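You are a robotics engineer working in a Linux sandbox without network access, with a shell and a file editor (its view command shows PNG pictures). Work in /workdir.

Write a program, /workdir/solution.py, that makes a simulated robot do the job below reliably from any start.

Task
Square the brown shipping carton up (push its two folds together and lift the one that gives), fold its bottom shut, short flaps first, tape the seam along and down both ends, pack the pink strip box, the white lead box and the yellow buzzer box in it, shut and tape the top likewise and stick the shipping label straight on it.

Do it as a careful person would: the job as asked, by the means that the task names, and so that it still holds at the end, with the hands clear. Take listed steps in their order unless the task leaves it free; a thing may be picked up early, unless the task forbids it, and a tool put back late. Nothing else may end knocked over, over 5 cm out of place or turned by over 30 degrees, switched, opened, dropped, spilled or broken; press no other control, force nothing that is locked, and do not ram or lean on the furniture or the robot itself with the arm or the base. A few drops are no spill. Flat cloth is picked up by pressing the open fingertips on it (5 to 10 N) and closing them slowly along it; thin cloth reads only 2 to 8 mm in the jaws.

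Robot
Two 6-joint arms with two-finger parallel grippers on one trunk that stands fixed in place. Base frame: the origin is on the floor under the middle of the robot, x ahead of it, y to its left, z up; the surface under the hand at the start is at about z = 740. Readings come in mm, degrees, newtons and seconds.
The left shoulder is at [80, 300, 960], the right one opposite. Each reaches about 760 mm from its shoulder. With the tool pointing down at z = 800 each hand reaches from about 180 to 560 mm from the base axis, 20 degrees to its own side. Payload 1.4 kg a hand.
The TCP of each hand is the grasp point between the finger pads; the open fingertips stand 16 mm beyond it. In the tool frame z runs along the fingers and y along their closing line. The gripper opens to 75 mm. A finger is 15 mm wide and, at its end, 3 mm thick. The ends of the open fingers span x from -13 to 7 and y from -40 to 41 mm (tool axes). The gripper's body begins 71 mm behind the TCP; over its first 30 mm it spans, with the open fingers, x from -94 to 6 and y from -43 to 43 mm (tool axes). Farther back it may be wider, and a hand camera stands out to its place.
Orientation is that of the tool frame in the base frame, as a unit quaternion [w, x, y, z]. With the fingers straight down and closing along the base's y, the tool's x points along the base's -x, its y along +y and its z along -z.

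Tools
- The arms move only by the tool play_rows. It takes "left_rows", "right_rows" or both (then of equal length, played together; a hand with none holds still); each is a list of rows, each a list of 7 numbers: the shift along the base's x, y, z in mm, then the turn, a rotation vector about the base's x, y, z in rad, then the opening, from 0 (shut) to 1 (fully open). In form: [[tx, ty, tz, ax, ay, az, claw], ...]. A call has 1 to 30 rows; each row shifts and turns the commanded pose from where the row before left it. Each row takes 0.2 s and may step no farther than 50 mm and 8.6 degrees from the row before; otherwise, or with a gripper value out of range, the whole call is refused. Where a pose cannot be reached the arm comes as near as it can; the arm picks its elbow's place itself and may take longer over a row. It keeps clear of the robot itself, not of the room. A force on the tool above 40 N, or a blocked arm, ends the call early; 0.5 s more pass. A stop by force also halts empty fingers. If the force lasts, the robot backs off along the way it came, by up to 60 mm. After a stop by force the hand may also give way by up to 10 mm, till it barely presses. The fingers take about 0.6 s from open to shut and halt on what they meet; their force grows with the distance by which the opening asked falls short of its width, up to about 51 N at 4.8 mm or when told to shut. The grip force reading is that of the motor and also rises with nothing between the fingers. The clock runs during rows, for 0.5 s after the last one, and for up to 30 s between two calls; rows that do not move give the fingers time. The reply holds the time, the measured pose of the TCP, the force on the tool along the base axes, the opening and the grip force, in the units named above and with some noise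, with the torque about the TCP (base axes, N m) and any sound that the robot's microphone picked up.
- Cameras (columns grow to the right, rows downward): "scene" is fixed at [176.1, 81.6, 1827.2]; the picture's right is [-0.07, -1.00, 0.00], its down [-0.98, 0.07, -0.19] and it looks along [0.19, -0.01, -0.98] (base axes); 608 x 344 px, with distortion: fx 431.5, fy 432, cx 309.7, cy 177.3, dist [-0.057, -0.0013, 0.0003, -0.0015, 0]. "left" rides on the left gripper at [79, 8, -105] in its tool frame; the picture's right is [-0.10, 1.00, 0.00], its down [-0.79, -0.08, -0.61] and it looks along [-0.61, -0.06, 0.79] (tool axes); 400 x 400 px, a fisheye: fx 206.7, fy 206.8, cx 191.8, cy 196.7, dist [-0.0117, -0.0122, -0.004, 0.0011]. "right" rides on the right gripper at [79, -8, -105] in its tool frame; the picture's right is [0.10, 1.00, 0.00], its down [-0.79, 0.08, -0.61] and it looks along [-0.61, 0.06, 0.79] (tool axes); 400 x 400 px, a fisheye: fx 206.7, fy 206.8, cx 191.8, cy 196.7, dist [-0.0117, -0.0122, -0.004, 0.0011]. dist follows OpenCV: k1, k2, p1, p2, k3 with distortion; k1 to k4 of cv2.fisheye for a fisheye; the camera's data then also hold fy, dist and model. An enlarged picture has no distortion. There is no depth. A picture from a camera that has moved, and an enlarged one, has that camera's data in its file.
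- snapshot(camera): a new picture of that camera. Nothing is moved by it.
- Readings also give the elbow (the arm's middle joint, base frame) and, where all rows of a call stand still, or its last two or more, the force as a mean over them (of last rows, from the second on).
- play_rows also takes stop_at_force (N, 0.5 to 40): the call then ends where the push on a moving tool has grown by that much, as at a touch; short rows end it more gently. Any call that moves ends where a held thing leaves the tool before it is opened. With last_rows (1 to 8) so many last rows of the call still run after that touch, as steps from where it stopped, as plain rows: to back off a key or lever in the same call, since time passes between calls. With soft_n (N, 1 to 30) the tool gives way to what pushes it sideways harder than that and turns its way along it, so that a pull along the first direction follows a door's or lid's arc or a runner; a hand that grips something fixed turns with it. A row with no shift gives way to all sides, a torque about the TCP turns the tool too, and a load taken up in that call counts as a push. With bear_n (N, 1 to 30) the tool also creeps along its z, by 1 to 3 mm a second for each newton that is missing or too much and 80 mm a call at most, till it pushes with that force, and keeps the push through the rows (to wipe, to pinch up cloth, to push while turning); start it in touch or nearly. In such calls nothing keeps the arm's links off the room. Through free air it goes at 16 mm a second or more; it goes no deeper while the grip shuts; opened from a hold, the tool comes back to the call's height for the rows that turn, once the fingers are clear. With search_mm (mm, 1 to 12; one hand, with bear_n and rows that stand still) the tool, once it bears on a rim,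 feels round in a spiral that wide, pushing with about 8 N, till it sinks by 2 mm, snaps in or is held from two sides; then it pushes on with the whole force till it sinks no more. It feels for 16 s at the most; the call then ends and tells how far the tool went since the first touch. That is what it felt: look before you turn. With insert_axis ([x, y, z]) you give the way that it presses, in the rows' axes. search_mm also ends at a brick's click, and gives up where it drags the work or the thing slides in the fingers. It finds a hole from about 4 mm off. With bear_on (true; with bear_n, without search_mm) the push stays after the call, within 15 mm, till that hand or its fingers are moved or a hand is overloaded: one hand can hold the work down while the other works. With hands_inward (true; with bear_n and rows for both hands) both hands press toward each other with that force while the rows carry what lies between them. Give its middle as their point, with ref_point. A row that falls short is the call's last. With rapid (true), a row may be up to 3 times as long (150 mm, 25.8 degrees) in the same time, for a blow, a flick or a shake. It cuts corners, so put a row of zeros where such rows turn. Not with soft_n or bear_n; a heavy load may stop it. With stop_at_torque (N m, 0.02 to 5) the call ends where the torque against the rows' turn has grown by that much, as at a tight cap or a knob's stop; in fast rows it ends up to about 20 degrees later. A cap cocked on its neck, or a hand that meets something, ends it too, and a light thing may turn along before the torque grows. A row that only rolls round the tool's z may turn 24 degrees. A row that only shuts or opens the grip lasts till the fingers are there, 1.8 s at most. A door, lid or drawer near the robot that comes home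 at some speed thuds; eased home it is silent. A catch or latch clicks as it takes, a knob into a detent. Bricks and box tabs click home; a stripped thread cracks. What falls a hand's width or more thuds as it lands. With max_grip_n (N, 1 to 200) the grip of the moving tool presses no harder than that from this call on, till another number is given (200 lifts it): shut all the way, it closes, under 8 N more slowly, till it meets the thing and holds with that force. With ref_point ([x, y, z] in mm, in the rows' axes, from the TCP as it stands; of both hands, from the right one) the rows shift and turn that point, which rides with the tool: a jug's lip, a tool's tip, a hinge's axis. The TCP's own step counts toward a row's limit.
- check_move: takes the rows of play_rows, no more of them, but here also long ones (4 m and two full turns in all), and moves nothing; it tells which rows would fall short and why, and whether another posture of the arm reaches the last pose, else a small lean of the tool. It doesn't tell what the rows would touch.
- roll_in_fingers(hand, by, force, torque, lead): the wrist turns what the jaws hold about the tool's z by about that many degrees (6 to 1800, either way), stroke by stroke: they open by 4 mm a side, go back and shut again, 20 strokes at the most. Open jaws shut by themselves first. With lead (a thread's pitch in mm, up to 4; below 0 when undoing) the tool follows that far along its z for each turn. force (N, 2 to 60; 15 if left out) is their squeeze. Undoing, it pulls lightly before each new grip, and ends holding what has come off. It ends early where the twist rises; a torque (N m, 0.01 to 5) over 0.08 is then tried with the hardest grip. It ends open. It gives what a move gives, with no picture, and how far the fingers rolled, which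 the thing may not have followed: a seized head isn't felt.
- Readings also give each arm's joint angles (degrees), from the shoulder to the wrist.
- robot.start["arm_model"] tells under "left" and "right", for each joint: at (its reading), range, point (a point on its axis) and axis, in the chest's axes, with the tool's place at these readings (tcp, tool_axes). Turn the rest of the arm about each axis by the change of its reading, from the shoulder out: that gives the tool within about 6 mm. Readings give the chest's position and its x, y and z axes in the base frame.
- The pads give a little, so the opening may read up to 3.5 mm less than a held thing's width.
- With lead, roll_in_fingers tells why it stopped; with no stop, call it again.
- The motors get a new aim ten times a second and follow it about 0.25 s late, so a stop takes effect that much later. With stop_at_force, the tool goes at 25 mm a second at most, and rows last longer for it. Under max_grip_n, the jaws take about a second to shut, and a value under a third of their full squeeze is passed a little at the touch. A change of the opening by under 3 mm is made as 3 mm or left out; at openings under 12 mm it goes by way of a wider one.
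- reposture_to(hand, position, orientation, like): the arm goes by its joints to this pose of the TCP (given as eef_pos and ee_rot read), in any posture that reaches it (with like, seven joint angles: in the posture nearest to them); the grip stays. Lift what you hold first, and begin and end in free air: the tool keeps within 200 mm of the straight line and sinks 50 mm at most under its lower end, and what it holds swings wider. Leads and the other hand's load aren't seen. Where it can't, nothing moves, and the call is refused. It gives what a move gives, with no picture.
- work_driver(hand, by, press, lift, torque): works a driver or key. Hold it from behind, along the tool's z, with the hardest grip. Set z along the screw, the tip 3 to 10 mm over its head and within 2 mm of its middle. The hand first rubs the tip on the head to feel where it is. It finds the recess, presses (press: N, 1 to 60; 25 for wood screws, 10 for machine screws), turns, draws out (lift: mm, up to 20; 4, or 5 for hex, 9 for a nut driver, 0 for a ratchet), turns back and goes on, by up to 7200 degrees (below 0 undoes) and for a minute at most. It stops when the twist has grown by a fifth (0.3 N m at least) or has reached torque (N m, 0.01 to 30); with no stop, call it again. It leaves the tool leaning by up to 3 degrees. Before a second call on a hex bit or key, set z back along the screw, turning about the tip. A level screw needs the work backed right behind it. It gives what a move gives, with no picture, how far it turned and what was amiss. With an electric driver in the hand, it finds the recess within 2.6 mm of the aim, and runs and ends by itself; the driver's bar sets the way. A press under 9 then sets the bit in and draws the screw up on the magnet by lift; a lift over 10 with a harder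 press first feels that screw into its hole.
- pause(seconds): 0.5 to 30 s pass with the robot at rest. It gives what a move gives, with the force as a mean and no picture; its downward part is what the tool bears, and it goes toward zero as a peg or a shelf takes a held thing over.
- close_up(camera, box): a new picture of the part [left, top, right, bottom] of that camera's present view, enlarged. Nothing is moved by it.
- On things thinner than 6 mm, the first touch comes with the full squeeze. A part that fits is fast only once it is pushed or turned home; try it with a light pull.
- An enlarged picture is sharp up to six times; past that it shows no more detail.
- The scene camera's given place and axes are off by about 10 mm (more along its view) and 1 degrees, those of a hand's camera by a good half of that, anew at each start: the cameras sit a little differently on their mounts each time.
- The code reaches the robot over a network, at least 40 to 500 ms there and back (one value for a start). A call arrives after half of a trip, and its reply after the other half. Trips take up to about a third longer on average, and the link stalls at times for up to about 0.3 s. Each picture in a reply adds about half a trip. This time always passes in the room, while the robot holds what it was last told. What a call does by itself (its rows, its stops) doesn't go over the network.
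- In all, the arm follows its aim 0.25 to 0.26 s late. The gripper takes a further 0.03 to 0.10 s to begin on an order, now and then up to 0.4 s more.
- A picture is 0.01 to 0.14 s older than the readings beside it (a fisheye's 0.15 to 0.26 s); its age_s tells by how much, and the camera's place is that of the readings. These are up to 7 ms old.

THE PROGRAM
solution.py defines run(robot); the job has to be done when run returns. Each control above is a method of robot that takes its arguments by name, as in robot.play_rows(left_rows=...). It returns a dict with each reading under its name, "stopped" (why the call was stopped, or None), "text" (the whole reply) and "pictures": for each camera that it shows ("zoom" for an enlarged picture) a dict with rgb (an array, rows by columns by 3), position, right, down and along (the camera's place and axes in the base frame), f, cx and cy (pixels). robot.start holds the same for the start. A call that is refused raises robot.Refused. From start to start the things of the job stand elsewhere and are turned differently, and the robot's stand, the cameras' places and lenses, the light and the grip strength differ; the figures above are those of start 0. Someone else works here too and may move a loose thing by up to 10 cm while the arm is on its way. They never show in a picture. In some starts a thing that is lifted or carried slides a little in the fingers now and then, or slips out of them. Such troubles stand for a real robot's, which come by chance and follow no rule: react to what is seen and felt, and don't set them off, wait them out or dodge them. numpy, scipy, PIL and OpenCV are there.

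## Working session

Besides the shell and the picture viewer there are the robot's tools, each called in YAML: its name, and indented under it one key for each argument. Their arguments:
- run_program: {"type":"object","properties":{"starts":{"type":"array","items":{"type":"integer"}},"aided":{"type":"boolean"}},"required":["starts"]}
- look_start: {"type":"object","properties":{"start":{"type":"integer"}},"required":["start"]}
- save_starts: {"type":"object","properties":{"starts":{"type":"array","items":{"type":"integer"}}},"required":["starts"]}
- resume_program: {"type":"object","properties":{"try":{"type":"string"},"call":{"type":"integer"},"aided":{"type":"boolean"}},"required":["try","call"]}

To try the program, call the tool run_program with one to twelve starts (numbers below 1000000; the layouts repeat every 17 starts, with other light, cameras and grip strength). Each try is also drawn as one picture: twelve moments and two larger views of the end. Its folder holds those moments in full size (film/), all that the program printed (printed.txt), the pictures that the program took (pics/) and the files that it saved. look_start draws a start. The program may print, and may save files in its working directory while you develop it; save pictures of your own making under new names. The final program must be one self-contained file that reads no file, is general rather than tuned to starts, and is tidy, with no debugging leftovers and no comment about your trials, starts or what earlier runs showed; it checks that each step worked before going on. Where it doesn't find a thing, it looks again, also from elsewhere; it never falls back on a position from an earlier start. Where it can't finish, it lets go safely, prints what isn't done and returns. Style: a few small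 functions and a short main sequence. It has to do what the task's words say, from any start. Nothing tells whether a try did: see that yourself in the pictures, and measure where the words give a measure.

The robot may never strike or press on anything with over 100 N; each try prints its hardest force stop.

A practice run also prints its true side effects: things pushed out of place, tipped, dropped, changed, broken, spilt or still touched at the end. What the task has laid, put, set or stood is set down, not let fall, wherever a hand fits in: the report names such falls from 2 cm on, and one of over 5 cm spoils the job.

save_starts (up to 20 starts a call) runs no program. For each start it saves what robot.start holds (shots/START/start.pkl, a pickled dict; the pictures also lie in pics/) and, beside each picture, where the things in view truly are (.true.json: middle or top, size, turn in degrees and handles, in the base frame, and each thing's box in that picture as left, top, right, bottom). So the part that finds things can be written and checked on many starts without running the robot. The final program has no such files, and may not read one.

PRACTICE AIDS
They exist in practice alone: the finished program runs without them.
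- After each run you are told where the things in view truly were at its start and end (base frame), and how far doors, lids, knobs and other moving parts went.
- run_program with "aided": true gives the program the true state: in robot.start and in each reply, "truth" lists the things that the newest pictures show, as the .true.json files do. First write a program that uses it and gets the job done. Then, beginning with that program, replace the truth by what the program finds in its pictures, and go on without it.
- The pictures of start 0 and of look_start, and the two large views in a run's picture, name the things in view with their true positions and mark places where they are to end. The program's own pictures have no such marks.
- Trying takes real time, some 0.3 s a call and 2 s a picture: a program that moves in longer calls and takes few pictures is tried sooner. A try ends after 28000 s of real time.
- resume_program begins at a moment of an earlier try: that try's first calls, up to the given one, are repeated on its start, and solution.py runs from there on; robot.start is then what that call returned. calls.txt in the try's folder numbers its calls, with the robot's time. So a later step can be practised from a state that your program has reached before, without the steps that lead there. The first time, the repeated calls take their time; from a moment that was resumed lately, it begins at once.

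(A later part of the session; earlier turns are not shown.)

```bash
cd /workdir && bash d.sh 1 99 && cat fin/job.py
```

```text
from fold import *

TAPE_RUN = {'up': [(126, -52, 25), (126, -34, 25), (126, -16, 25)],
            'over': [(132, -4, 25), (132, 22, 24), (112, 26, 23), (96, 24, 22), (94, 20, 22)],
            'first half': [(92, 14, 22), (65, 14, 21), (35, 14, 20), (5, 14, 18)],
            'second half': [(-25, 14, 6), (-60, 14, -10), (-92, 14, -25)],
            'edge': [(-104, 14, -30)],
            'round': [(-120, 22, -38), (-138, 16, -48), (-138, -16, -55), (-134, -22, -55)],
            'down': [(-126, -22, -55), (-126, -40, -55), (-126, -56, -55)],
            'cut': [(-132, -58, -28)],
            'away': [(-160, -72, -25)]}
TIPPING = [(0, 882), (15, 898), (30, 903), (45, 898), (60, 880), (72, 855), (80, 835), (82, 819)]
LABEL_ASIDE = -29


def taping_poses(S):
    run = [TAPE_RUN[part][-1] for part in ('second half', 'down', 'away')] + [TAPE_RUN['round'][2], (140, -52, 25)]
    return {'right': [gun_at(S, *step) @ GRIP_TO_TAPE for step in run],
            'left': [end_tool(S, 'left', (80, 0, 3), 34), side_tool(S, (-15, 100, 25)), side_tool(S, (0, 55, 25))]}


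def gun_room(S, blocks):
    """How far the running gun and its hand keep from the room, the robot and the arm that holds the carton."""
    start, end = gun_at(S, 150, -52, 25), [gun_at(S, *step) for step in TAPE_RUN['edge'] + TAPE_RUN['round'] + TAPE_RUN['down'][2:]]
    guns, holder = np.vstack([gun_bulk(G) for G in end]), whole_arm('left', side_tool(S, (0, 55, 0)), 0)
    fingers = np.vstack([balls('right', joints_for('right', G @ GRIP_TO_TAPE)[0], 22)[:12] for G in end])
    return min(clearance(gun_bulk(start), blocks[1:]), clearance(guns, blocks[1:], holder) + 12, clearance(fingers, [], holder) - 45)


def run_gun(rig, S, part, pressing=NONE, speed=35):
    """Run the roller along a part of the seam with a force given in the carton's axes; gives S shifted to where the roller felt it."""
    arm, force = rig.arms['right'], S[:3, :3] @ pressing
    way = units(force)
    for step in TAPE_RUN[part]:
        rig.firm({'right': [gun_at(S, *step) @ arm.hold]}, {'right': force}, {'right': way}, speed=speed, spin=14 if part == 'cut' else 25)
        S = shifted(S, way * np.clip(0.7 * way @ (apply(arm.at(), arm.point) - apply(arm.aim, arm.point)), -2, 4))
    gunlog(rig, S, part)  #D
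    return S


def hold_shut(rig):
    """Hold the long flaps down with the left hand and bring the gun before the carton's right end."""
    S = reach(rig, lambda S: {'left': end_tool(S, 'left', (80, 0, 68), 34)}, 1, 'near', 'far')
    check(long_flaps_beyond(rig, 30), 'a long flap stands up')
    rig.move({'left': end_tool(S, 'left', (80, 0, 20), 34)}, push={'left': -6 * Z}, speed=40)
    rig.move({'left': end_tool(S, 'left', (80, 0, 3), 34)}, {'left': 40 / 75}, {'left': -14 * Z}, speed=30)
    S = see_carton(rig, 'near', 'far', near=90, far=90)
    check(long_flaps_beyond(rig, 55), 'the long flaps are not held shut')
    note_carton(rig, rig.carton.changed(near=90, far=90))
    rig.travel('right', gun_at(S, 160, -30, 25) @ rig.arms['right'].hold)
    see_gun_in_hand(rig)
    return S


def draw_off(rig, onward):
    """Draw the left hand off the flaps along its fingers, then take it on through these poses."""
    left = rig.arms['left']
    clear = shifted(left.aim, 12 * Z - 22 * left.aim[:3, 2])
    check(any(rig.move({'left': clear}, push={'left': NONE}) for _ in range(3)), 'the left hand does not come off the carton')
    check(any(rig.move({'left': onward}, {'left': 0}) for _ in range(3)), 'the left hand cannot make way')


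def lay_tape(rig, S):
    """Tape up the right end, along the seam and down the left end, and cut; the left hand makes way and holds the carton."""
    gunlog(rig, S, 'ready')  #D
    rig.move({'right': [gun_at(S, along, height, 25) @ rig.arms['right'].hold for along, height in ((160, -35), (140, -52))]})
    rig.settle('right')
    run_gun(rig, S, 'up', -5 * X, 25)
    run_gun(rig, S, 'over')
    felt = run_gun(rig, S, 'first half', -6 * Z)
    draw_off(rig, [end_tool(S, 'left', (86, 70, 38), 34), side_tool(S, (-50, 135, 25))])
    felt = run_gun(rig, felt, 'second half', -6 * Z)
    rig.move({'left': [side_tool(S, (-15, 100, 25)), side_tool(S, (0, 55, 25))]})
    rig.move({'left': side_tool(S, (0, 55, 2))}, push={'left': -8 * Z}, speed=40)
    status(rig, 'holds', ['left'])  #D
    run_gun(rig, felt, 'edge', -6 * Z)
    run_gun(rig, felt, 'round')
    felt = run_gun(rig, felt, 'down', 5 * X, 25)
    run_gun(rig, felt, 'cut', 3 * X)
    rig.relax('right')
    run_gun(rig, felt, 'away', speed=30)
    rig.relax('right')
    status(rig, 'holds', ['left'])  #D
    draw_off(rig, [side_tool(S, (-30, 130, 30))])


def look_at_seam(rig):
    """Pictures of the seam and of both its ends."""
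    S = rig.carton.S
    for hand in SIDE:
        bring_camera(rig, hand, apply(S, (-SIDE[hand] * 114, 0, -10)), S[:3, :3] @ unit((-SIDE[hand], 0, 0.6)))
    views = glance(rig, S[:3, 3])
    keep('seam', views, S=S, angles=rig.carton.angles)  #D
    return views


def tape_seam(rig):
    """Tape the seam that is uppermost, along it and down both ends."""
    fold_long_flaps(rig)
    usual = Carton(seam_frame(390, -80, rig.carton.S[2, 3], 45), **rig.carton.angles)
    slide_carton(rig, *site(rig, usual, taping_poses, (0, -4, 4, -8, 8, -12, 12), gun_room))
    go_to_posture(rig, 'left')
    take_gun(rig)
    lift(rig, 'right', by=90 * Z)
    lay_tape(rig, hold_shut(rig))
    go_to_posture(rig, 'left')
    lift(rig, 'right', by=150 * Z)
    rig.travel('right', shifted(rig.things['gun'] @ rig.arms['right'].hold, 70 * Z))
    put(rig, 'gun', rig.things['gun'])
    see_carton(rig)
    views = look_at_seam(rig)
    S = see_carton(rig, 'near', 'far')
    check(long_flaps_beyond(rig, 70), 'the tape does not hold the seam')
    note_carton(rig, rig.carton.changed(near=90, far=90))
    log('    bare', bare_lengths(views, S))  #D
    check((bare_lengths(views, S) < vec(14, 40, 14)).all(), 'the tape does not cover the seam and both its ends')


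def tipping_poses(S):
    frames = [pose((*S[:2, 3], z), S[:3, :3] @ turn(X, -angle)) for angle, z in TIPPING[::2] + TIPPING[-1:]]
    return {hand: [clamp_tool(frames[0], hand, 30)] + [clamp_tool(K, hand) for K in frames] + [clamp_tool(frames[-1], hand, 25)] for hand in SIDE}


def tip_over(rig):
    """Tip the carton on its side between both hands."""
    goal, will_do = site(rig, Carton(seam_frame(415, 0, BOTTOM_UP), **rig.carton.angles), tipping_poses)
    slide_carton(rig, goal, will_do)

    def clamps(K, out=0):
        return {hand: clamp_tool(K, hand, out) for hand in SIDE}
    K = reach(rig, lambda S: clamps(shifted(S, -51.5 * Z), 30), 0.73) @ pose(-51.5 * Z)
    rig.move(clamps(K, 12))
    rig.settle(*SIDE)
    rig.move(clamps(K), push={hand: SIDE[hand] * 10 * K[:3, 0] for hand in SIDE}, speed=30)
    note_carton(rig, Carton(pose((*goal[:2, 3], TABLE + 79), goal[:3, :3] @ turn(X, -90)) @ pose(50.5 * Z), **rig.carton.angles).turned_over())
    way = [pose((*G[:2, 3], z), G[:3, :3] @ turn(X, -angle)) for angle, z in TIPPING for G in [blend(K, goal, angle / 82)]]
    rig.move({hand: [clamps(G)[hand] for G in way] for hand in SIDE}, speed=60)
    status(rig, 'tipped')  #D
    rig.move({hand: [clamps(way[-1], 12)[hand], shifted(clamps(way[-1], 25)[hand], 20 * Z)] for hand in SIDE}, push=dict.fromkeys(SIDE, NONE), speed=60)
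    see_carton(rig)
    lift(rig, *SIDE, by=70 * Z)
    go_to_posture(rig, 'right')


def packing_tool(S, name, height=0):
    """The hand with a box at this height over its place in the carton; it leans, as it is wider than the box."""
    (along, lean), off, tilt = BOX_PLACES[name]
    aside = np.sign(lean) * np.interp(height, (48, 130), (16, 6))
    T = S @ pose((along, aside, BOXES[name][2] / 2 - 92 + height), turn(Z, 180)) @ box_grip(BOXES[name], off, tilt)
    T = about(T[:3, 3], S[:3, 1], np.interp(height, (85, 130), (tilt, min(tilt, 0))) - tilt) @ T
    T = about(T[:3, 3], S[:3, 0], np.interp(height, (130, 220), (0, 25))) @ T
    return about(T[:3, 3] + 72 * Z, S[:3, 0], lean * np.interp(height, (48, 130), (1, 0))) @ T


def packing_poses(S):
    return {'left': [short_tool(S, 'left', 0)] + [packing_tool(S, name, height) for name in BOXES for height in (130, 220)], 'right': [short_tool(S, 'right', 0)]}


def packing_site(rig):
    return site(rig, Carton(seam_frame(385, 45, UPRIGHT), other=90), packing_poses)


def turn_over(rig):
    """Tip the carton on its side, then stand it on its bottom by a top flap."""
    if not rig.carton.angles['other']:
        tip_over(rig)
    if rig.carton.lies():
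        stand_up(rig, packing_site(rig)[0], -5)
        rig.move({'left': rig.arms['left'].aim}, {'left': 0.7}, {'left': NONE}, rest=2)
        lift(rig, 'left', by=-55 * rig.arms['left'].aim[:3, 2])
        see_carton(rig, *FLAPS)


def lower_box(rig, name):
    """Lower the held box to the carton's floor; tells whether it got there."""
    left = rig.arms['left']
    S = reach(rig, lambda S: {'left': packing_tool(S, name, 220)}, None)
    rig.move({'left': packing_tool(S, name, 175)}, speed=70)
    for height in (130, 85, 48, 22, -2):
        rig.move({'left': packing_tool(S, name, height)}, speed=70 if height > 30 else 35)
        rig.settle('left', tries=2 if height > 0 else 0)
        status(rig, 'down %d' % height, ['left'])  #D
        if left.at()[2, 3] > left.aim[2, 3] + 20:
            rig.move({'left': [packing_tool(S, name, back) for back in (48, 85, 130, 175, 220) if back > height]})
            return False
    release(rig, name)
    rig.move({'left': [packing_tool(S, name, height) for height in (35, 85, 130, 175, 200)]})
    return True


def lies_packed(rig, name):
    """Whether the left camera sees a box at its place in the carton."""
    along, lean = BOX_PLACES[name][0]
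    top = see_carton(rig) @ pose((along, 36 * np.sign(lean), BOXES[name][2] - 96))
    share = covered([rig.look('left')], {'grey': 1, 'pink': 1, 'lemon': 1}, top, BOXES[name])
    log('    packed %.2f' % share)  #D
    return share > 0.25


def fetch_box(rig, name):
    clear_site(rig)
    return pick(rig, name, packing_grip(rig, name, rig.things[name])[0])


def pack(rig):
    """Set the three boxes down side by side in the carton."""
    for name in [name for name in BOX_PLACES if name in rig.things]:
        if (np.abs(apply(inv(rig.carton.S), rig.things[name][:3, 3])[:2]) > (110, 75)).any():
            check(any(fetch_box(rig, name) for _ in range(4)), 'the %s box could not be picked up' % name)
            check(any(lower_box(rig, name) for _ in range(3)), 'the %s box does not go into the carton' % name)
            check(lies_packed(rig, name), 'the %s box is not in the carton' % name)
            boxlog(rig)  #D
        del rig.things[name]
        rig.blocks.pop(name, None)


def label_tool(S, grip, back, height):
    return S @ pose((-back, LABEL_ASIDE, height + 2), turn(Z, 180)) @ grip


def label_pull(F, azimuth, pitch):
    """The hand before the label's free end, on it, and peeling it off the feeder."""
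    grip = F @ label_grip(azimuth, pitch)
    return [F @ label_grip(azimuth, pitch, -30), grip, shifted(grip, -25 * F[:3, 0] + 20 * Z), shifted(F @ label_grip(azimuth, pitch - 8), -40 * F[:3, 0] + 120 * Z)]


def take_label(rig):
    """Slide the carton to where it can be labelled, and pull the label off the feeder."""
    ways = itertools.product(range(-40, 41, 10), (30, 22, 38, 46))
    way, value = choose(ways, lambda w: 0.1 * abs(w[0]) + 0.2 * abs(w[1] - 30), lambda w: ease(rig, 'right', label_pull(rig.things['label'], *w), solid(rig, 'label'), 40))
    log('label grip', way, value)  #D
    grip = label_grip(0.82 * way[0], way[1] + 2)
    usual = Carton(seam_frame(400, 20, UPRIGHT, 0), **rig.carton.angles)
    slide_carton(rig, *site(rig, usual, lambda S: {'right': [label_tool(S, grip, 23, 110), label_tool(S, grip, 0, 6), label_tool(S, grip, -50, 22)]}, range(-30, 31, 10)))
    go_to_posture(rig, 'left')
    F = reach_thing(rig, 'right', 'label', label_grip(*way, -30), 40 / 75)
    check(F is not None, 'the label feeder has moved')
    rig.move({'right': F @ label_grip(*way)}, speed=40)
    rig.settle('right')
    rig.grip({'right': 0})
    rig.move({'right': label_pull(F, *way)[2:]}, speed=50)
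    labellog(rig, 'up')  #D
    check(covered([rig.look('right')], {'white': 1}, F, LABEL) < 0.25, 'the label has stayed on its feeder')
    del rig.things['label']
    rig.arms['right'].carry('label', grip, [(*apply(grip, (-3, 0, z)), 42) for z in (40, 90)])


def dab(rig, S, along, across=0):
    """Press the left fingertips on a spot of the label."""
    def spot(height):
        return aimed(apply(S, (along, LABEL_ASIDE + across, height + 5)), -68, 48)
    rig.travel('left', spot(22), 0)
    rig.move({'left': spot(0)}, push={'left': -7 * Z}, speed=15)
    status(rig, 'dab', ['left'])  #D


def straighten_label(rig, S):
    """Turn the label, which lies on the top without sticking yet, along the seam."""
    right, turned = rig.arms['right'], 0
    if bring_camera(rig, 'left', apply(S, (-30, LABEL_ASIDE - 15, 10))):
        for _ in range(3):
            skew = label_skew(rig.look('left'), S)
            labellog(rig, 'laid')  #D
            if abs(skew) < 1.2:
                break
            turned = np.clip(turned - skew, -10, 10)
            rig.move({'right': label_tool(about(apply(S, (-20, LABEL_ASIDE, 0)), Z, turned) @ S, right.hold, 0, 6)}, speed=20)
            rig.settle('right')


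def lay_label(rig):
    """Lay the label on the top, along the seam; the left hand tacks it while the right one lets go."""
    right = rig.arms['right']
    grip = right.hold
    S = reach(rig, lambda S: {'right': label_tool(S, grip, 23, 112)}, None)
    labellog(rig, 'over')  #D
    for back, height in ((23, 85), (15, 60), (5, 35), (0, 15), (0, 6)):
        rig.move({'right': label_tool(S, grip, back, height)}, speed=40)
        rig.settle('right')
    straighten_label(rig, S)
    dab(rig, S, -40)
    rig.move({'right': shifted(right.aim, 5 * Z)}, {'right': 14 / 75})
    rig.move({'right': shifted(right.aim, 11 * Z - 47 * unit(right.aim[:3, 2] * (1, 1, 0)))}, speed=30)
    right.carry(None)
    go_to_posture(rig, 'right')
    lift(rig, 'left', by=22 * Z)


def stick_label(rig):
    """Stick the label on, press it down all over and see that it sits straight."""
    if 'label' in rig.things:
        take_label(rig)
    if rig.arms['right'].load:
        lay_label(rig)
    for spot in ((0, 0), (42, 0), (42, 22), (0, 22), (-42, 22), (-42, -22), (0, -22), (42, -22)):
        dab(rig, rig.carton.S, *spot)
        lift(rig, 'left', by=22 * Z)
    labellog(rig, 'end')  #D
    label = label_on(look_at_seam(rig), see_carton(rig))
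    log('    label at', label is not None and (label[:2, 3], azimuth_of(label[:3, 0])))  #D
    check(label is not None and abs(label[1, 0]) < np.sin(np.radians(9)), 'the label does not sit straight on the top')


def withdraw(rig):
    for hand in SIDE:
        go_to_posture(rig, hand)


def attempt(rig, step, tries=4):
    """Do a step; after a mishap let go, look again and take the step up from where things stand."""
    for k in range(tries):
        try:
            if k and rig.carton is not None:
                find_carton(rig)
                for name in list(rig.things):
                    with suppress(Failed):
                        locate(rig, name)
            return step(rig)
        except (Failed, ValueError, IndexError, rig.robot.Refused) as mishap:
            log('MISHAP', mishap, 'call', DEV['n'], '' if isinstance(mishap, Failed) else 'CRASH ' + traceback.format_exc()[-700:])  #D
            let_go(rig)
            if k == tries - 1:
                raise Failed(mishap)


STEPS = [(survey, 'finding the things'), (erect, 'squaring the carton up'),
         (fold_bottom_short_flaps, "folding the bottom's short flaps"), (fold_long_flaps, "folding the bottom's long flaps"),
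         (tape_seam, 'taping the bottom'), (turn_over, 'turning the carton over'), (pack, 'packing the boxes'),
         (fold_top_short_flaps, "folding the top's short flaps"), (fold_long_flaps, "folding the top's long flaps"),
         (tape_seam, 'taping the top'), (put_gun_back, 'putting the tape gun back'), (stick_label, 'sticking the label on'),
         (withdraw, 'drawing the hands back')]


def run(robot):
    rig = Rig(robot)
    for k, (step, _) in enumerate(STEPS):
        try:
            attempt(rig, step)
        except Failed as mishap:
            print('Stopped, as %s. Not done: %s.' % (mishap, ', '.join(aim for _, aim in STEPS[k:])))
            return
```

run_program:
  starts: [147,149,150,151,152,153]
  aided: true

```text
start 147: the program ran to its end; ended at 1558 s after 1233 calls; force stops 1, the hardest at 40 N; side effects: none; picture: runs/139_start147/film.png
truly, at the start (base frame, mm): brown shipping carton middle [370.0, -5.0, 742.0], turned -90.0 degrees; pink strip box middle [435.0, 272.0, 758.0], turned 74.0 degrees; brown shipping carton inside top [325.0, -5.0, 818.0], turned -90.0 degrees; white lead box middle [253.0, 295.0, 759.0], turned 25.0 degrees; yellow buzzer box middle [550.0, 146.0, 757.0], turned 58.0 degrees; shipping label middle [505.0, -350.0, 815.0], turned -90.0 degrees; brown shipping carton back bottom flap middle [281.0, -155.0, 751.0], turned to 0.0 degrees (shut 90.0, open 0.0); brown shipping carton back wall middle [370.0, -155.0, 751.0], turned to 178.0 degrees (shut 90.0, open 0.0); brown shipping carton left wall middle [370.0, 30.0, 748.0], turned to 2.0 degrees (shut 90.0, open 0.0); brown shipping carton left bottom flap middle [285.0, 30.0, 748.0], turned to 0.0 degrees (shut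 90.0, open 0.0); brown shipping carton front bottom flap middle [281.0, -5.0, 742.0], turned to 0.0 degrees (shut 90.0, open 0.0); brown shipping carton back top flap middle [459.0, -155.0, 751.0], turned to 0.0 degrees (shut 90.0, open 0.0); brown shipping carton left top flap middle [455.0, 30.0, 748.0], turned to 0.0 degrees (shut 90.0, open 0.0); brown shipping carton front top flap middle [459.0, -5.0, 742.0], turned to 0.0 degrees (shut 90.0, open 0.0); label feeder middle [531.0, -350.0, 777.0], turned -90.0 degrees; red tape gun middle [394.0, -476.0, 769.0], turned 10.0 degrees
truly, at the end (base frame, mm): brown shipping carton middle [496.0, 15.0, 792.0], turned -86.0 degrees; shipping label middle [387.0, 7.0, 845.0], turned 4.0 degrees; red tape gun middle [396.0, -476.0, 769.0], turned 9.0 degrees; brown shipping carton left top flap middle [416.0, 80.0, 839.0], turned to 89.7 degrees (shut 90.0, open 0.0); label feeder middle [530.0, -350.0, 777.0], turned -90.0 degrees; brown shipping carton left wall middle [411.0, 118.0, 792.0], turned to 87.4 degrees (shut 90.0, open 0.0); brown shipping carton right top flap middle [424.0, -67.0, 839.0], turned to 89.7 degrees (shut 90.0, open 0.0); brown shipping carton right wall middle [428.0, -105.0, 792.0], turned to 87.4 degrees (shut 90.0, open 0.0); brown shipping carton back top flap middle [381.0, 0.0, 843.0], turned to 89.9 degrees (shut 90.0, open 0.0); brown shipping carton front top flap middle [458.0, 13.0, 843.0], turned to 89.7 degrees (shut 90.0, open 0.0); brown shipping carton back wall middle [343.0, -3.0, 792.0], turned to 92.6 degrees (shut 90.0, open 0.0)
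truly, parts that move: brown shipping carton back bottom flap turns from 90 (shut) to 0 (open) degrees: 0 at the start, -4 to 90.3 on the way, 90 at the end; brown shipping carton back wall turns from 90 (shut) to 0 (open) degrees: 178 at the start, 64.2 to 178 on the way, 92.6 at the end; brown shipping carton left wall turns from 90 (shut) to 0 (open) degrees: 2 at the start, 2 to 115.8 on the way, 87.4 at the end; brown shipping carton left bottom flap turns from 90 (shut) to 0 (open) degrees: 0 at the start, 0 to 90 on the way, 89.7 at the end; brown shipping carton front bottom flap turns from 90 (shut) to 0 (open) degrees: 0 at the start, -5.1 to 90.3 on the way, 90 at the end; brown shipping carton back top flap turns from 90 (shut) to 0 (open) degrees: 0 at the start, -6.6 to 90.3 on the way, 89.9 at the end; brown shipping carton left top flap turns from 90 (shut) to 0 (open) degrees: 0 at the start, -1.5 to 123.5 on the way, 89.7 at the end; brown shipping carton front top flap turns from 90 (shut) to 0 (open) degrees: 0 at the start, -6.9 to 89.9 on the way, 89.7 at the end

start 149: the program ran to its end; ended at 1500 s after 1189 calls; force stops 0; side effects: none; picture: runs/139_start149/film.png
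truly, at the start (base frame, mm): brown shipping carton middle [261.0, -80.0, 742.0], turned -80.0 degrees; pink strip box middle [332.0, 186.0, 758.0], turned 36.0 degrees; brown shipping carton inside top [217.0, -88.0, 818.0], turned -80.0 degrees; white lead box middle [229.0, 336.0, 759.0], turned 129.0 degrees; yellow buzzer box middle [455.0, 149.0, 757.0], turned -12.0 degrees; shipping label middle [543.0, -408.0, 815.0], turned -66.0 degrees; brown shipping carton back top flap middle [375.0, -212.0, 751.0], turned to 0.0 degrees (shut 90.0, open 0.0); brown shipping carton back wall middle [287.0, -228.0, 751.0], turned to 178.0 degrees (shut 90.0, open 0.0); brown shipping carton back bottom flap middle [200.0, -243.0, 751.0], turned to 0.0 degrees (shut 90.0, open 0.0); brown shipping carton front top flap middle [348.0, -64.0, 742.0], turned to 0.0 degrees (shut 90.0, open 0.0); brown shipping carton left top flap middle [338.0, -30.0, 748.0], turned to 0.0 degrees (shut 90.0, open 0.0); brown shipping carton left wall middle [254.0, -46.0, 748.0], turned to 2.0 degrees (shut 90.0, open 0.0); brown shipping carton front bottom flap middle [173.0, -96.0, 742.0], turned to 0.0 degrees (shut 90.0, open 0.0); brown shipping carton left bottom flap middle [171.0, -61.0, 748.0], turned to 0.0 degrees (shut 90.0, open 0.0); red tape gun middle [323.0, -478.0, 769.0], turned 3.0 degrees; label feeder middle [567.0, -397.0, 777.0], turned -66.0 degrees
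truly, at the end (base frame, mm): brown shipping carton middle [499.0, 22.0, 792.0], turned -86.0 degrees; shipping label middle [390.0, 15.0, 845.0], turned 3.0 degrees; red tape gun middle [324.0, -480.0, 769.0], turned 4.0 degrees; brown shipping carton left top flap middle [419.0, 87.0, 839.0], turned to 89.7 degrees (shut 90.0, open 0.0); brown shipping carton left wall middle [415.0, 125.0, 792.0], turned to 87.5 degrees (shut 90.0, open 0.0); label feeder middle [566.0, -397.0, 777.0], turned -66.0 degrees; brown shipping carton right top flap middle [427.0, -61.0, 839.0], turned to 89.7 degrees (shut 90.0, open 0.0); brown shipping carton right wall middle [431.0, -99.0, 792.0], turned to 87.5 degrees (shut 90.0, open 0.0); brown shipping carton back top flap middle [385.0, 7.0, 843.0], turned to 90.0 degrees (shut 90.0, open 0.0); brown shipping carton front top flap middle [461.0, 19.0, 843.0], turned to 90.0 degrees (shut 90.0, open 0.0); brown shipping carton back wall middle [346.0, 4.0, 792.0], turned to 92.5 degrees (shut 90.0, open 0.0)
truly, parts that move: brown shipping carton back top flap turns from 90 (shut) to 0 (open) degrees: 0 at the start, -4.6 to 90.3 on the way, 90 at the end; brown shipping carton back wall turns from 90 (shut) to 0 (open) degrees: 178 at the start, 57 to 178 on the way, 92.5 at the end; brown shipping carton back bottom flap turns from 90 (shut) to 0 (open) degrees: 0 at the start, -7.3 to 90.3 on the way, 90 at the end; brown shipping carton front top flap turns from 90 (shut) to 0 (open) degrees: 0 at the start, -7.4 to 90.3 on the way, 90 at the end; brown shipping carton left top flap turns from 90 (shut) to 0 (open) degrees: 0 at the start, -1.4 to 124.6 on the way, 89.7 at the end; brown shipping carton left wall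 turns from 90 (shut) to 0 (open) degrees: 2 at the start, 2 to 123 on the way, 87.5 at the end; brown shipping carton front bottom flap turns from 90 (shut) to 0 (open) degrees: 0 at the start, -4.2 to 90.3 on the way, 90 at the end; brown shipping carton left bottom flap turns from 90 (shut) to 0 (open) degrees: 0 at the start, 0 to 90 on the way, 89.7 at the end

start 150: the program ran to its end; ended at 1672 s after 1163 calls; force stops 0; side effects: none; picture: runs/139_start150/film.png
truly, at the start (base frame, mm): brown shipping carton middle [365.0, -102.0, 742.0], turned -83.0 degrees; pink strip box middle [557.0, -39.0, 758.0], turned 89.0 degrees; brown shipping carton inside top [320.0, -107.0, 818.0], turned -83.0 degrees; white lead box middle [389.0, 237.0, 759.0], turned 34.0 degrees; yellow buzzer box middle [328.0, 114.0, 757.0], turned 42.0 degrees; shipping label middle [594.0, -382.0, 815.0], turned -115.0 degrees; brown shipping carton left wall middle [360.0, -67.0, 748.0], turned to 2.0 degrees (shut 90.0, open 0.0); brown shipping carton back bottom flap middle [295.0, -261.0, 751.0], turned to 0.0 degrees (shut 90.0, open 0.0); brown shipping carton left bottom flap middle [276.0, -77.0, 748.0], turned to 0.0 degrees (shut 90.0, open 0.0); brown shipping carton back wall middle [383.0, -251.0, 751.0], turned to 178.0 degrees (shut 90.0, open 0.0); brown shipping carton left top flap middle [445.0, -57.0, 748.0], turned to 0.0 degrees (shut 90.0, open 0.0); brown shipping carton front bottom flap middle [276.0, -113.0, 742.0], turned to 0.0 degrees (shut 90.0, open 0.0); brown shipping carton back top flap middle [471.0, -240.0, 751.0], turned to 0.0 degrees (shut 90.0, open 0.0); brown shipping carton front top flap middle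 [453.0, -91.0, 742.0], turned to 0.0 degrees (shut 90.0, open 0.0); label feeder middle [617.0, -393.0, 777.0], turned -115.0 degrees; red tape gun middle [479.0, -562.0, 769.0], turned 4.0 degrees
truly, at the end (base frame, mm): brown shipping carton middle [488.0, 44.0, 792.0], turned -83.0 degrees; shipping label middle [375.0, 32.0, 845.0], turned 7.0 degrees; brown shipping carton left top flap middle [405.0, 105.0, 839.0], turned to 89.7 degrees (shut 90.0, open 0.0); brown shipping carton left wall middle [398.0, 143.0, 792.0], turned to 87.4 degrees (shut 90.0, open 0.0); brown shipping carton right top flap middle [420.0, -42.0, 839.0], turned to 89.7 degrees (shut 90.0, open 0.0); brown shipping carton right wall middle [426.0, -79.0, 792.0], turned to 87.4 degrees (shut 90.0, open 0.0); red tape gun middle [480.0, -567.0, 769.0], turned 4.0 degrees; label feeder middle [617.0, -393.0, 777.0], turned -115.0 degrees; brown shipping carton back top flap middle [375.0, 24.0, 843.0], turned to 90.0 degrees (shut 90.0, open 0.0); brown shipping carton front top flap middle [450.0, 40.0, 843.0], turned to 90.0 degrees (shut 90.0, open 0.0); brown shipping carton back wall middle [337.0, 19.0, 792.0], turned to 92.6 degrees (shut 90.0, open 0.0)
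truly, parts that move: brown shipping carton left wall turns from 90 (shut) to 0 (open) degrees: 2 at the start, 2 to 117.5 on the way, 87.4 at the end; brown shipping carton back bottom flap turns from 90 (shut) to 0 (open) degrees: 0 at the start, -7 to 90.3 on the way, 90 at the end; brown shipping carton left bottom flap turns from 90 (shut) to 0 (open) degrees: 0 at the start, 0 to 122.3 on the way, 89.7 at the end; brown shipping carton back wall turns from 90 (shut) to 0 (open) degrees: 178 at the start, 62.5 to 178 on the way, 92.6 at the end; brown shipping carton left top flap turns from 90 (shut) to 0 (open) degrees: 0 at the start, -2 to 125.1 on the way, 89.7 at the end; brown shipping carton front bottom flap turns from 90 (shut) to 0 (open) degrees: 0 at the start, -2.4 to 90.3 on the way, 90 at the end; brown shipping carton back top flap turns from 90 (shut) to 0 (open) degrees: 0 at the start, -2.6 to 90.3 on the way, 90 at the end; brown shipping carton front top flap turns from 90 (shut) to 0 (open) degrees: 0 at the start, -2.9 to 90.3 on the way, 90 at the end

start 151: the program ran to its end; ended at 1592 s after 1358 calls; force stops 1, the hardest at 40 N; side effects: none; picture: runs/139_start151/film.png
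truly, at the start (base frame, mm): pink strip box middle [366.0, 252.0, 758.0], turned 144.0 degrees; brown shipping carton inside top [311.0, 31.0, 818.0], turned -122.0 degrees; white lead box middle [220.0, 367.0, 759.0], turned -120.0 degrees; yellow buzzer box middle [423.0, 382.0, 757.0], turned 95.0 degrees; shipping label middle [460.0, -293.0, 815.0], turned -90.0 degrees; brown shipping carton back bottom flap middle [195.0, -73.0, 751.0], turned to 0.0 degrees (shut 90.0, open 0.0); brown shipping carton back wall middle [271.0, -120.0, 751.0], turned to 178.0 degrees (shut 90.0, open 0.0); brown shipping carton front bottom flap middle [273.0, 54.0, 742.0], turned to 0.0 degrees (shut 90.0, open 0.0); brown shipping carton left bottom flap middle [295.0, 82.0, 748.0], turned to 0.0 degrees (shut 90.0, open 0.0); brown shipping carton left wall middle [367.0, 38.0, 748.0], turned to 2.0 degrees (shut 90.0, open 0.0); brown shipping carton back top flap middle [346.0, -166.0, 751.0], turned to 0.0 degrees (shut 90.0, open 0.0); brown shipping carton front top flap middle [425.0, -39.0, 742.0], turned to 0.0 degrees (shut 90.0, open 0.0); brown shipping carton left top flap middle [440.0, -7.0, 748.0], turned to 0.0 degrees (shut 90.0, open 0.0); label feeder middle [486.0, -293.0, 777.0], turned -90.0 degrees; leaflet middle [694.0, -5.0, 873.0], turned -87.0 degrees
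truly, at the end (base frame, mm): brown shipping carton middle [467.0, 30.0, 792.0], turned -93.0 degrees; pink strip box middle [368.0, 475.0, 758.0], turned 179.0 degrees; brown shipping carton inside top [390.0, 34.0, 748.0], turned -93.0 degrees; white lead box middle [436.0, 47.0, 765.0], turned 90.0 degrees; yellow buzzer box middle [417.0, 371.0, 757.0], turned 87.0 degrees; shipping label middle [460.0, -293.0, 815.0], turned -90.0 degrees; brown shipping carton left top flap middle [395.0, 143.0, 878.0], turned to -1.3 degrees (shut 90.0, open 0.0); red tape gun middle [377.0, -469.0, 769.0], turned 33.0 degrees; label feeder middle [486.0, -293.0, 777.0], turned -90.0 degrees; brown shipping carton right top flap middle [386.0, -82.0, 878.0], turned to -0.0 degrees (shut 90.0, open 0.0); brown shipping carton left wall middle [395.0, 142.0, 793.0], turned to 87.4 degrees (shut 90.0, open 0.0); brown shipping carton back top flap middle [314.0, 30.0, 882.0], turned to 1.1 degrees (shut 90.0, open 0.0); brown shipping carton right wall middle [385.0, -82.0, 793.0], turned to 87.4 degrees (shut 90.0, open 0.0); brown shipping carton front top flap middle [470.0, 30.0, 881.0], turned to -4.3 degrees (shut 90.0, open 0.0); brown shipping carton left bottom flap middle [395.0, 104.0, 746.0], turned to 89.7 degrees (shut 90.0, open 0.0); brown shipping carton back wall middle [313.0, 30.0, 793.0], turned to 92.6 degrees (shut 90.0, open 0.0)
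truly, parts that move: brown shipping carton back bottom flap turns from 90 (shut) to 0 (open) degrees: 0 at the start, -7 to 90.3 on the way, 89.9 at the end; brown shipping carton back wall turns from 90 (shut) to 0 (open) degrees: 178 at the start, 56.3 to 178 on the way, 92.6 at the end; brown shipping carton front bottom flap turns from 90 (shut) to 0 (open) degrees: 0 at the start, -1.4 to 90.3 on the way, 89.8 at the end; brown shipping carton left bottom flap turns from 90 (shut) to 0 (open) degrees: 0 at the start, 0 to 110.8 on the way, 89.7 at the end; brown shipping carton left wall turns from 90 (shut) to 0 (open) degrees: 2 at the start, 2 to 123.7 on the way, 87.4 at the end; brown shipping carton back top flap turns from 90 (shut) to 0 (open) degrees: 0 at the start, -2.9 to 2.4 on the way, 1.1 at the end; brown shipping carton front top flap turns from 90 (shut) to 0 (open) degrees: 0 at the start, -6.1 to 3.2 on the way, -4.3 at the end; brown shipping carton left top flap turns from 90 (shut) to 0 (open) degrees: 0 at the start, -1.3 to 1.4 on the way, -1.3 at the end

start 152: the program ran to its end; ended at 1806 s after 1171 calls; force stops 0; side effects: none; picture: runs/139_start152/film.png
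truly, at the start (base frame, mm): pink strip box middle [240.0, 113.0, 758.0], turned -9.0 degrees; brown shipping carton inside top [403.0, -188.0, 818.0], turned -177.0 degrees; white lead box middle [399.0, 237.0, 759.0], turned 1.0 degrees; yellow buzzer box middle [512.0, 153.0, 757.0], turned 44.0 degrees; shipping label middle [455.0, -450.0, 815.0], turned -90.0 degrees; brown shipping carton back wall middle [255.0, -240.0, 751.0], turned to 178.0 degrees (shut 90.0, open 0.0); brown shipping carton back bottom flap middle [251.0, -151.0, 751.0], turned to 0.0 degrees (shut 90.0, open 0.0); brown shipping carton back top flap middle [259.0, -329.0, 751.0], turned to 0.0 degrees (shut 90.0, open 0.0); brown shipping carton left wall middle [440.0, -231.0, 748.0], turned to 2.0 degrees (shut 90.0, open 0.0); brown shipping carton front bottom flap middle [401.0, -144.0, 742.0], turned to 0.0 degrees (shut 90.0, open 0.0); brown shipping carton front top flap middle [409.0, -322.0, 742.0], turned to 0.0 degrees (shut 90.0, open 0.0); brown shipping carton left bottom flap middle [436.0, -147.0, 748.0], turned to 0.0 degrees (shut 90.0, open 0.0); brown shipping carton left top flap middle [444.0, -316.0, 748.0], turned to 0.0 degrees (shut 90.0, open 0.0); label feeder middle [481.0, -450.0, 777.0], turned -90.0 degrees; leaflet middle [669.0, -130.0, 873.0], turned -90.0 degrees; red tape gun middle [344.0, -576.0, 769.0], turned 10.0 degrees
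truly, at the end (base frame, mm): brown shipping carton middle [488.0, 0.0, 792.0], turned -88.0 degrees; shipping label middle [383.0, -5.0, 845.0], turned 0.0 degrees; label feeder middle [481.0, -450.0, 777.0], turned -90.0 degrees; brown shipping carton left top flap middle [411.0, 69.0, 839.0], turned to 89.7 degrees (shut 90.0, open 0.0); brown shipping carton left wall middle [408.0, 107.0, 792.0], turned to 87.4 degrees (shut 90.0, open 0.0); red tape gun middle [344.0, -577.0, 769.0], turned 9.0 degrees; brown shipping carton right top flap middle [412.0, -79.0, 839.0], turned to 89.7 degrees (shut 90.0, open 0.0); brown shipping carton right wall middle [415.0, -117.0, 792.0], turned to 87.4 degrees (shut 90.0, open 0.0); brown shipping carton back top flap middle [373.0, -10.0, 843.0], turned to 90.0 degrees (shut 90.0, open 0.0); brown shipping carton front top flap middle [450.0, -1.0, 843.0], turned to 90.0 degrees (shut 90.0, open 0.0); brown shipping carton back wall middle [335.0, -11.0, 792.0], turned to 92.6 degrees (shut 90.0, open 0.0)
truly, parts that move: brown shipping carton back wall turns from 90 (shut) to 0 (open) degrees: 178 at the start, 58.6 to 178 on the way, 92.6 at the end; brown shipping carton back bottom flap turns from 90 (shut) to 0 (open) degrees: 0 at the start, -6.8 to 90.3 on the way, 90 at the end; brown shipping carton back top flap turns from 90 (shut) to 0 (open) degrees: 0 at the start, -2.3 to 90.4 on the way, 90 at the end; brown shipping carton left wall turns from 90 (shut) to 0 (open) degrees: 2 at the start, 2 to 121.4 on the way, 87.4 at the end; brown shipping carton front bottom flap turns from 90 (shut) to 0 (open) degrees: 0 at the start, -0.8 to 90.3 on the way, 90 at the end; brown shipping carton front top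 flap turns from 90 (shut) to 0 (open) degrees: 0 at the start, -6.6 to 90.3 on the way, 90 at the end; brown shipping carton left bottom flap turns from 90 (shut) to 0 (open) degrees: 0 at the start, 0 to 118.1 on the way, 89.7 at the end; brown shipping carton left top flap turns from 90 (shut) to 0 (open) degrees: 0 at the start, -1.5 to 127.1 on the way, 89.7 at the end

start 153: the program ran to its end; ended at 1446 s after 1004 calls; force stops 0; side effects: none; picture: runs/139_start153/film.png
truly, at the start (base frame, mm): brown shipping carton middle [392.0, 86.0, 742.0], turned -87.0 degrees; pink strip box middle [420.0, 270.0, 758.0], turned 171.0 degrees; brown shipping carton inside top [348.0, 84.0, 818.0], turned -87.0 degrees; white lead box middle [317.0, 406.0, 759.0], turned -175.0 degrees; yellow buzzer box middle [477.0, 471.0, 757.0], turned 65.0 degrees; shipping label middle [613.0, -229.0, 815.0], turned -101.0 degrees; brown shipping carton back bottom flap middle [311.0, -68.0, 751.0], turned to 0.0 degrees (shut 90.0, open 0.0); brown shipping carton front bottom flap middle [303.0, 81.0, 742.0], turned to 0.0 degrees (shut 90.0, open 0.0); brown shipping carton left bottom flap middle [306.0, 117.0, 748.0], turned to 0.0 degrees (shut 90.0, open 0.0); brown shipping carton back wall middle [400.0, -64.0, 751.0], turned to 178.0 degrees (shut 90.0, open 0.0); brown shipping carton left wall middle [390.0, 121.0, 748.0], turned to 2.0 degrees (shut 90.0, open 0.0); brown shipping carton back top flap middle [489.0, -59.0, 751.0], turned to 0.0 degrees (shut 90.0, open 0.0); brown shipping carton front top flap middle [481.0, 91.0, 742.0], turned to 0.0 degrees (shut 90.0, open 0.0); brown shipping carton left top flap middle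 [475.0, 126.0, 748.0], turned to 0.0 degrees (shut 90.0, open 0.0)
truly, at the end (base frame, mm): brown shipping carton middle [489.0, 23.0, 792.0], turned -94.0 degrees; shipping label middle [384.0, 25.0, 845.0], turned -4.0 degrees; brown shipping carton left top flap middle [419.0, 98.0, 839.0], turned to 89.8 degrees (shut 90.0, open 0.0); brown shipping carton left wall middle [420.0, 136.0, 792.0], turned to 87.4 degrees (shut 90.0, open 0.0); brown shipping carton right top flap middle [405.0, -49.0, 839.0], turned to 89.8 degrees (shut 90.0, open 0.0); brown shipping carton right wall middle [404.0, -87.0, 792.0], turned to 87.4 degrees (shut 90.0, open 0.0); red tape gun middle [542.0, -392.0, 769.0], turned -10.0 degrees; brown shipping carton back top flap middle [373.0, 24.0, 843.0], turned to 90.1 degrees (shut 90.0, open 0.0); brown shipping carton back wall middle [335.0, 27.0, 792.0], turned to 92.6 degrees (shut 90.0, open 0.0); brown shipping carton front top flap middle [451.0, 25.0, 843.0], turned to 90.1 degrees (shut 90.0, open 0.0); label feeder middle [638.0, -234.0, 777.0], turned -101.0 degrees
truly, parts that move: brown shipping carton back bottom flap turns from 90 (shut) to 0 (open) degrees: 0 at the start, -7.4 to 90.3 on the way, 90 at the end; brown shipping carton front bottom flap turns from 90 (shut) to 0 (open) degrees: 0 at the start, -1.5 to 90.3 on the way, 90 at the end; brown shipping carton left bottom flap turns from 90 (shut) to 0 (open) degrees: 0 at the start, 0 to 110.1 on the way, 89.7 at the end; brown shipping carton back wall turns from 90 (shut) to 0 (open) degrees: 178 at the start, 61.1 to 178 on the way, 92.6 at the end; brown shipping carton left wall turns from 90 (shut) to 0 (open) degrees: 2 at the start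, 2 to 118.9 on the way, 87.4 at the end; brown shipping carton back top flap turns from 90 (shut) to 0 (open) degrees: 0 at the start, -2.1 to 90.3 on the way, 90.1 at the end; brown shipping carton front top flap turns from 90 (shut) to 0 (open) degrees: 0 at the start, -7.5 to 90.3 on the way, 90.1 at the end; brown shipping carton left top flap turns from 90 (shut) to 0 (open) degrees: 0 at the start, -1.5 to 125.1 on the way, 89.8 at the end
```

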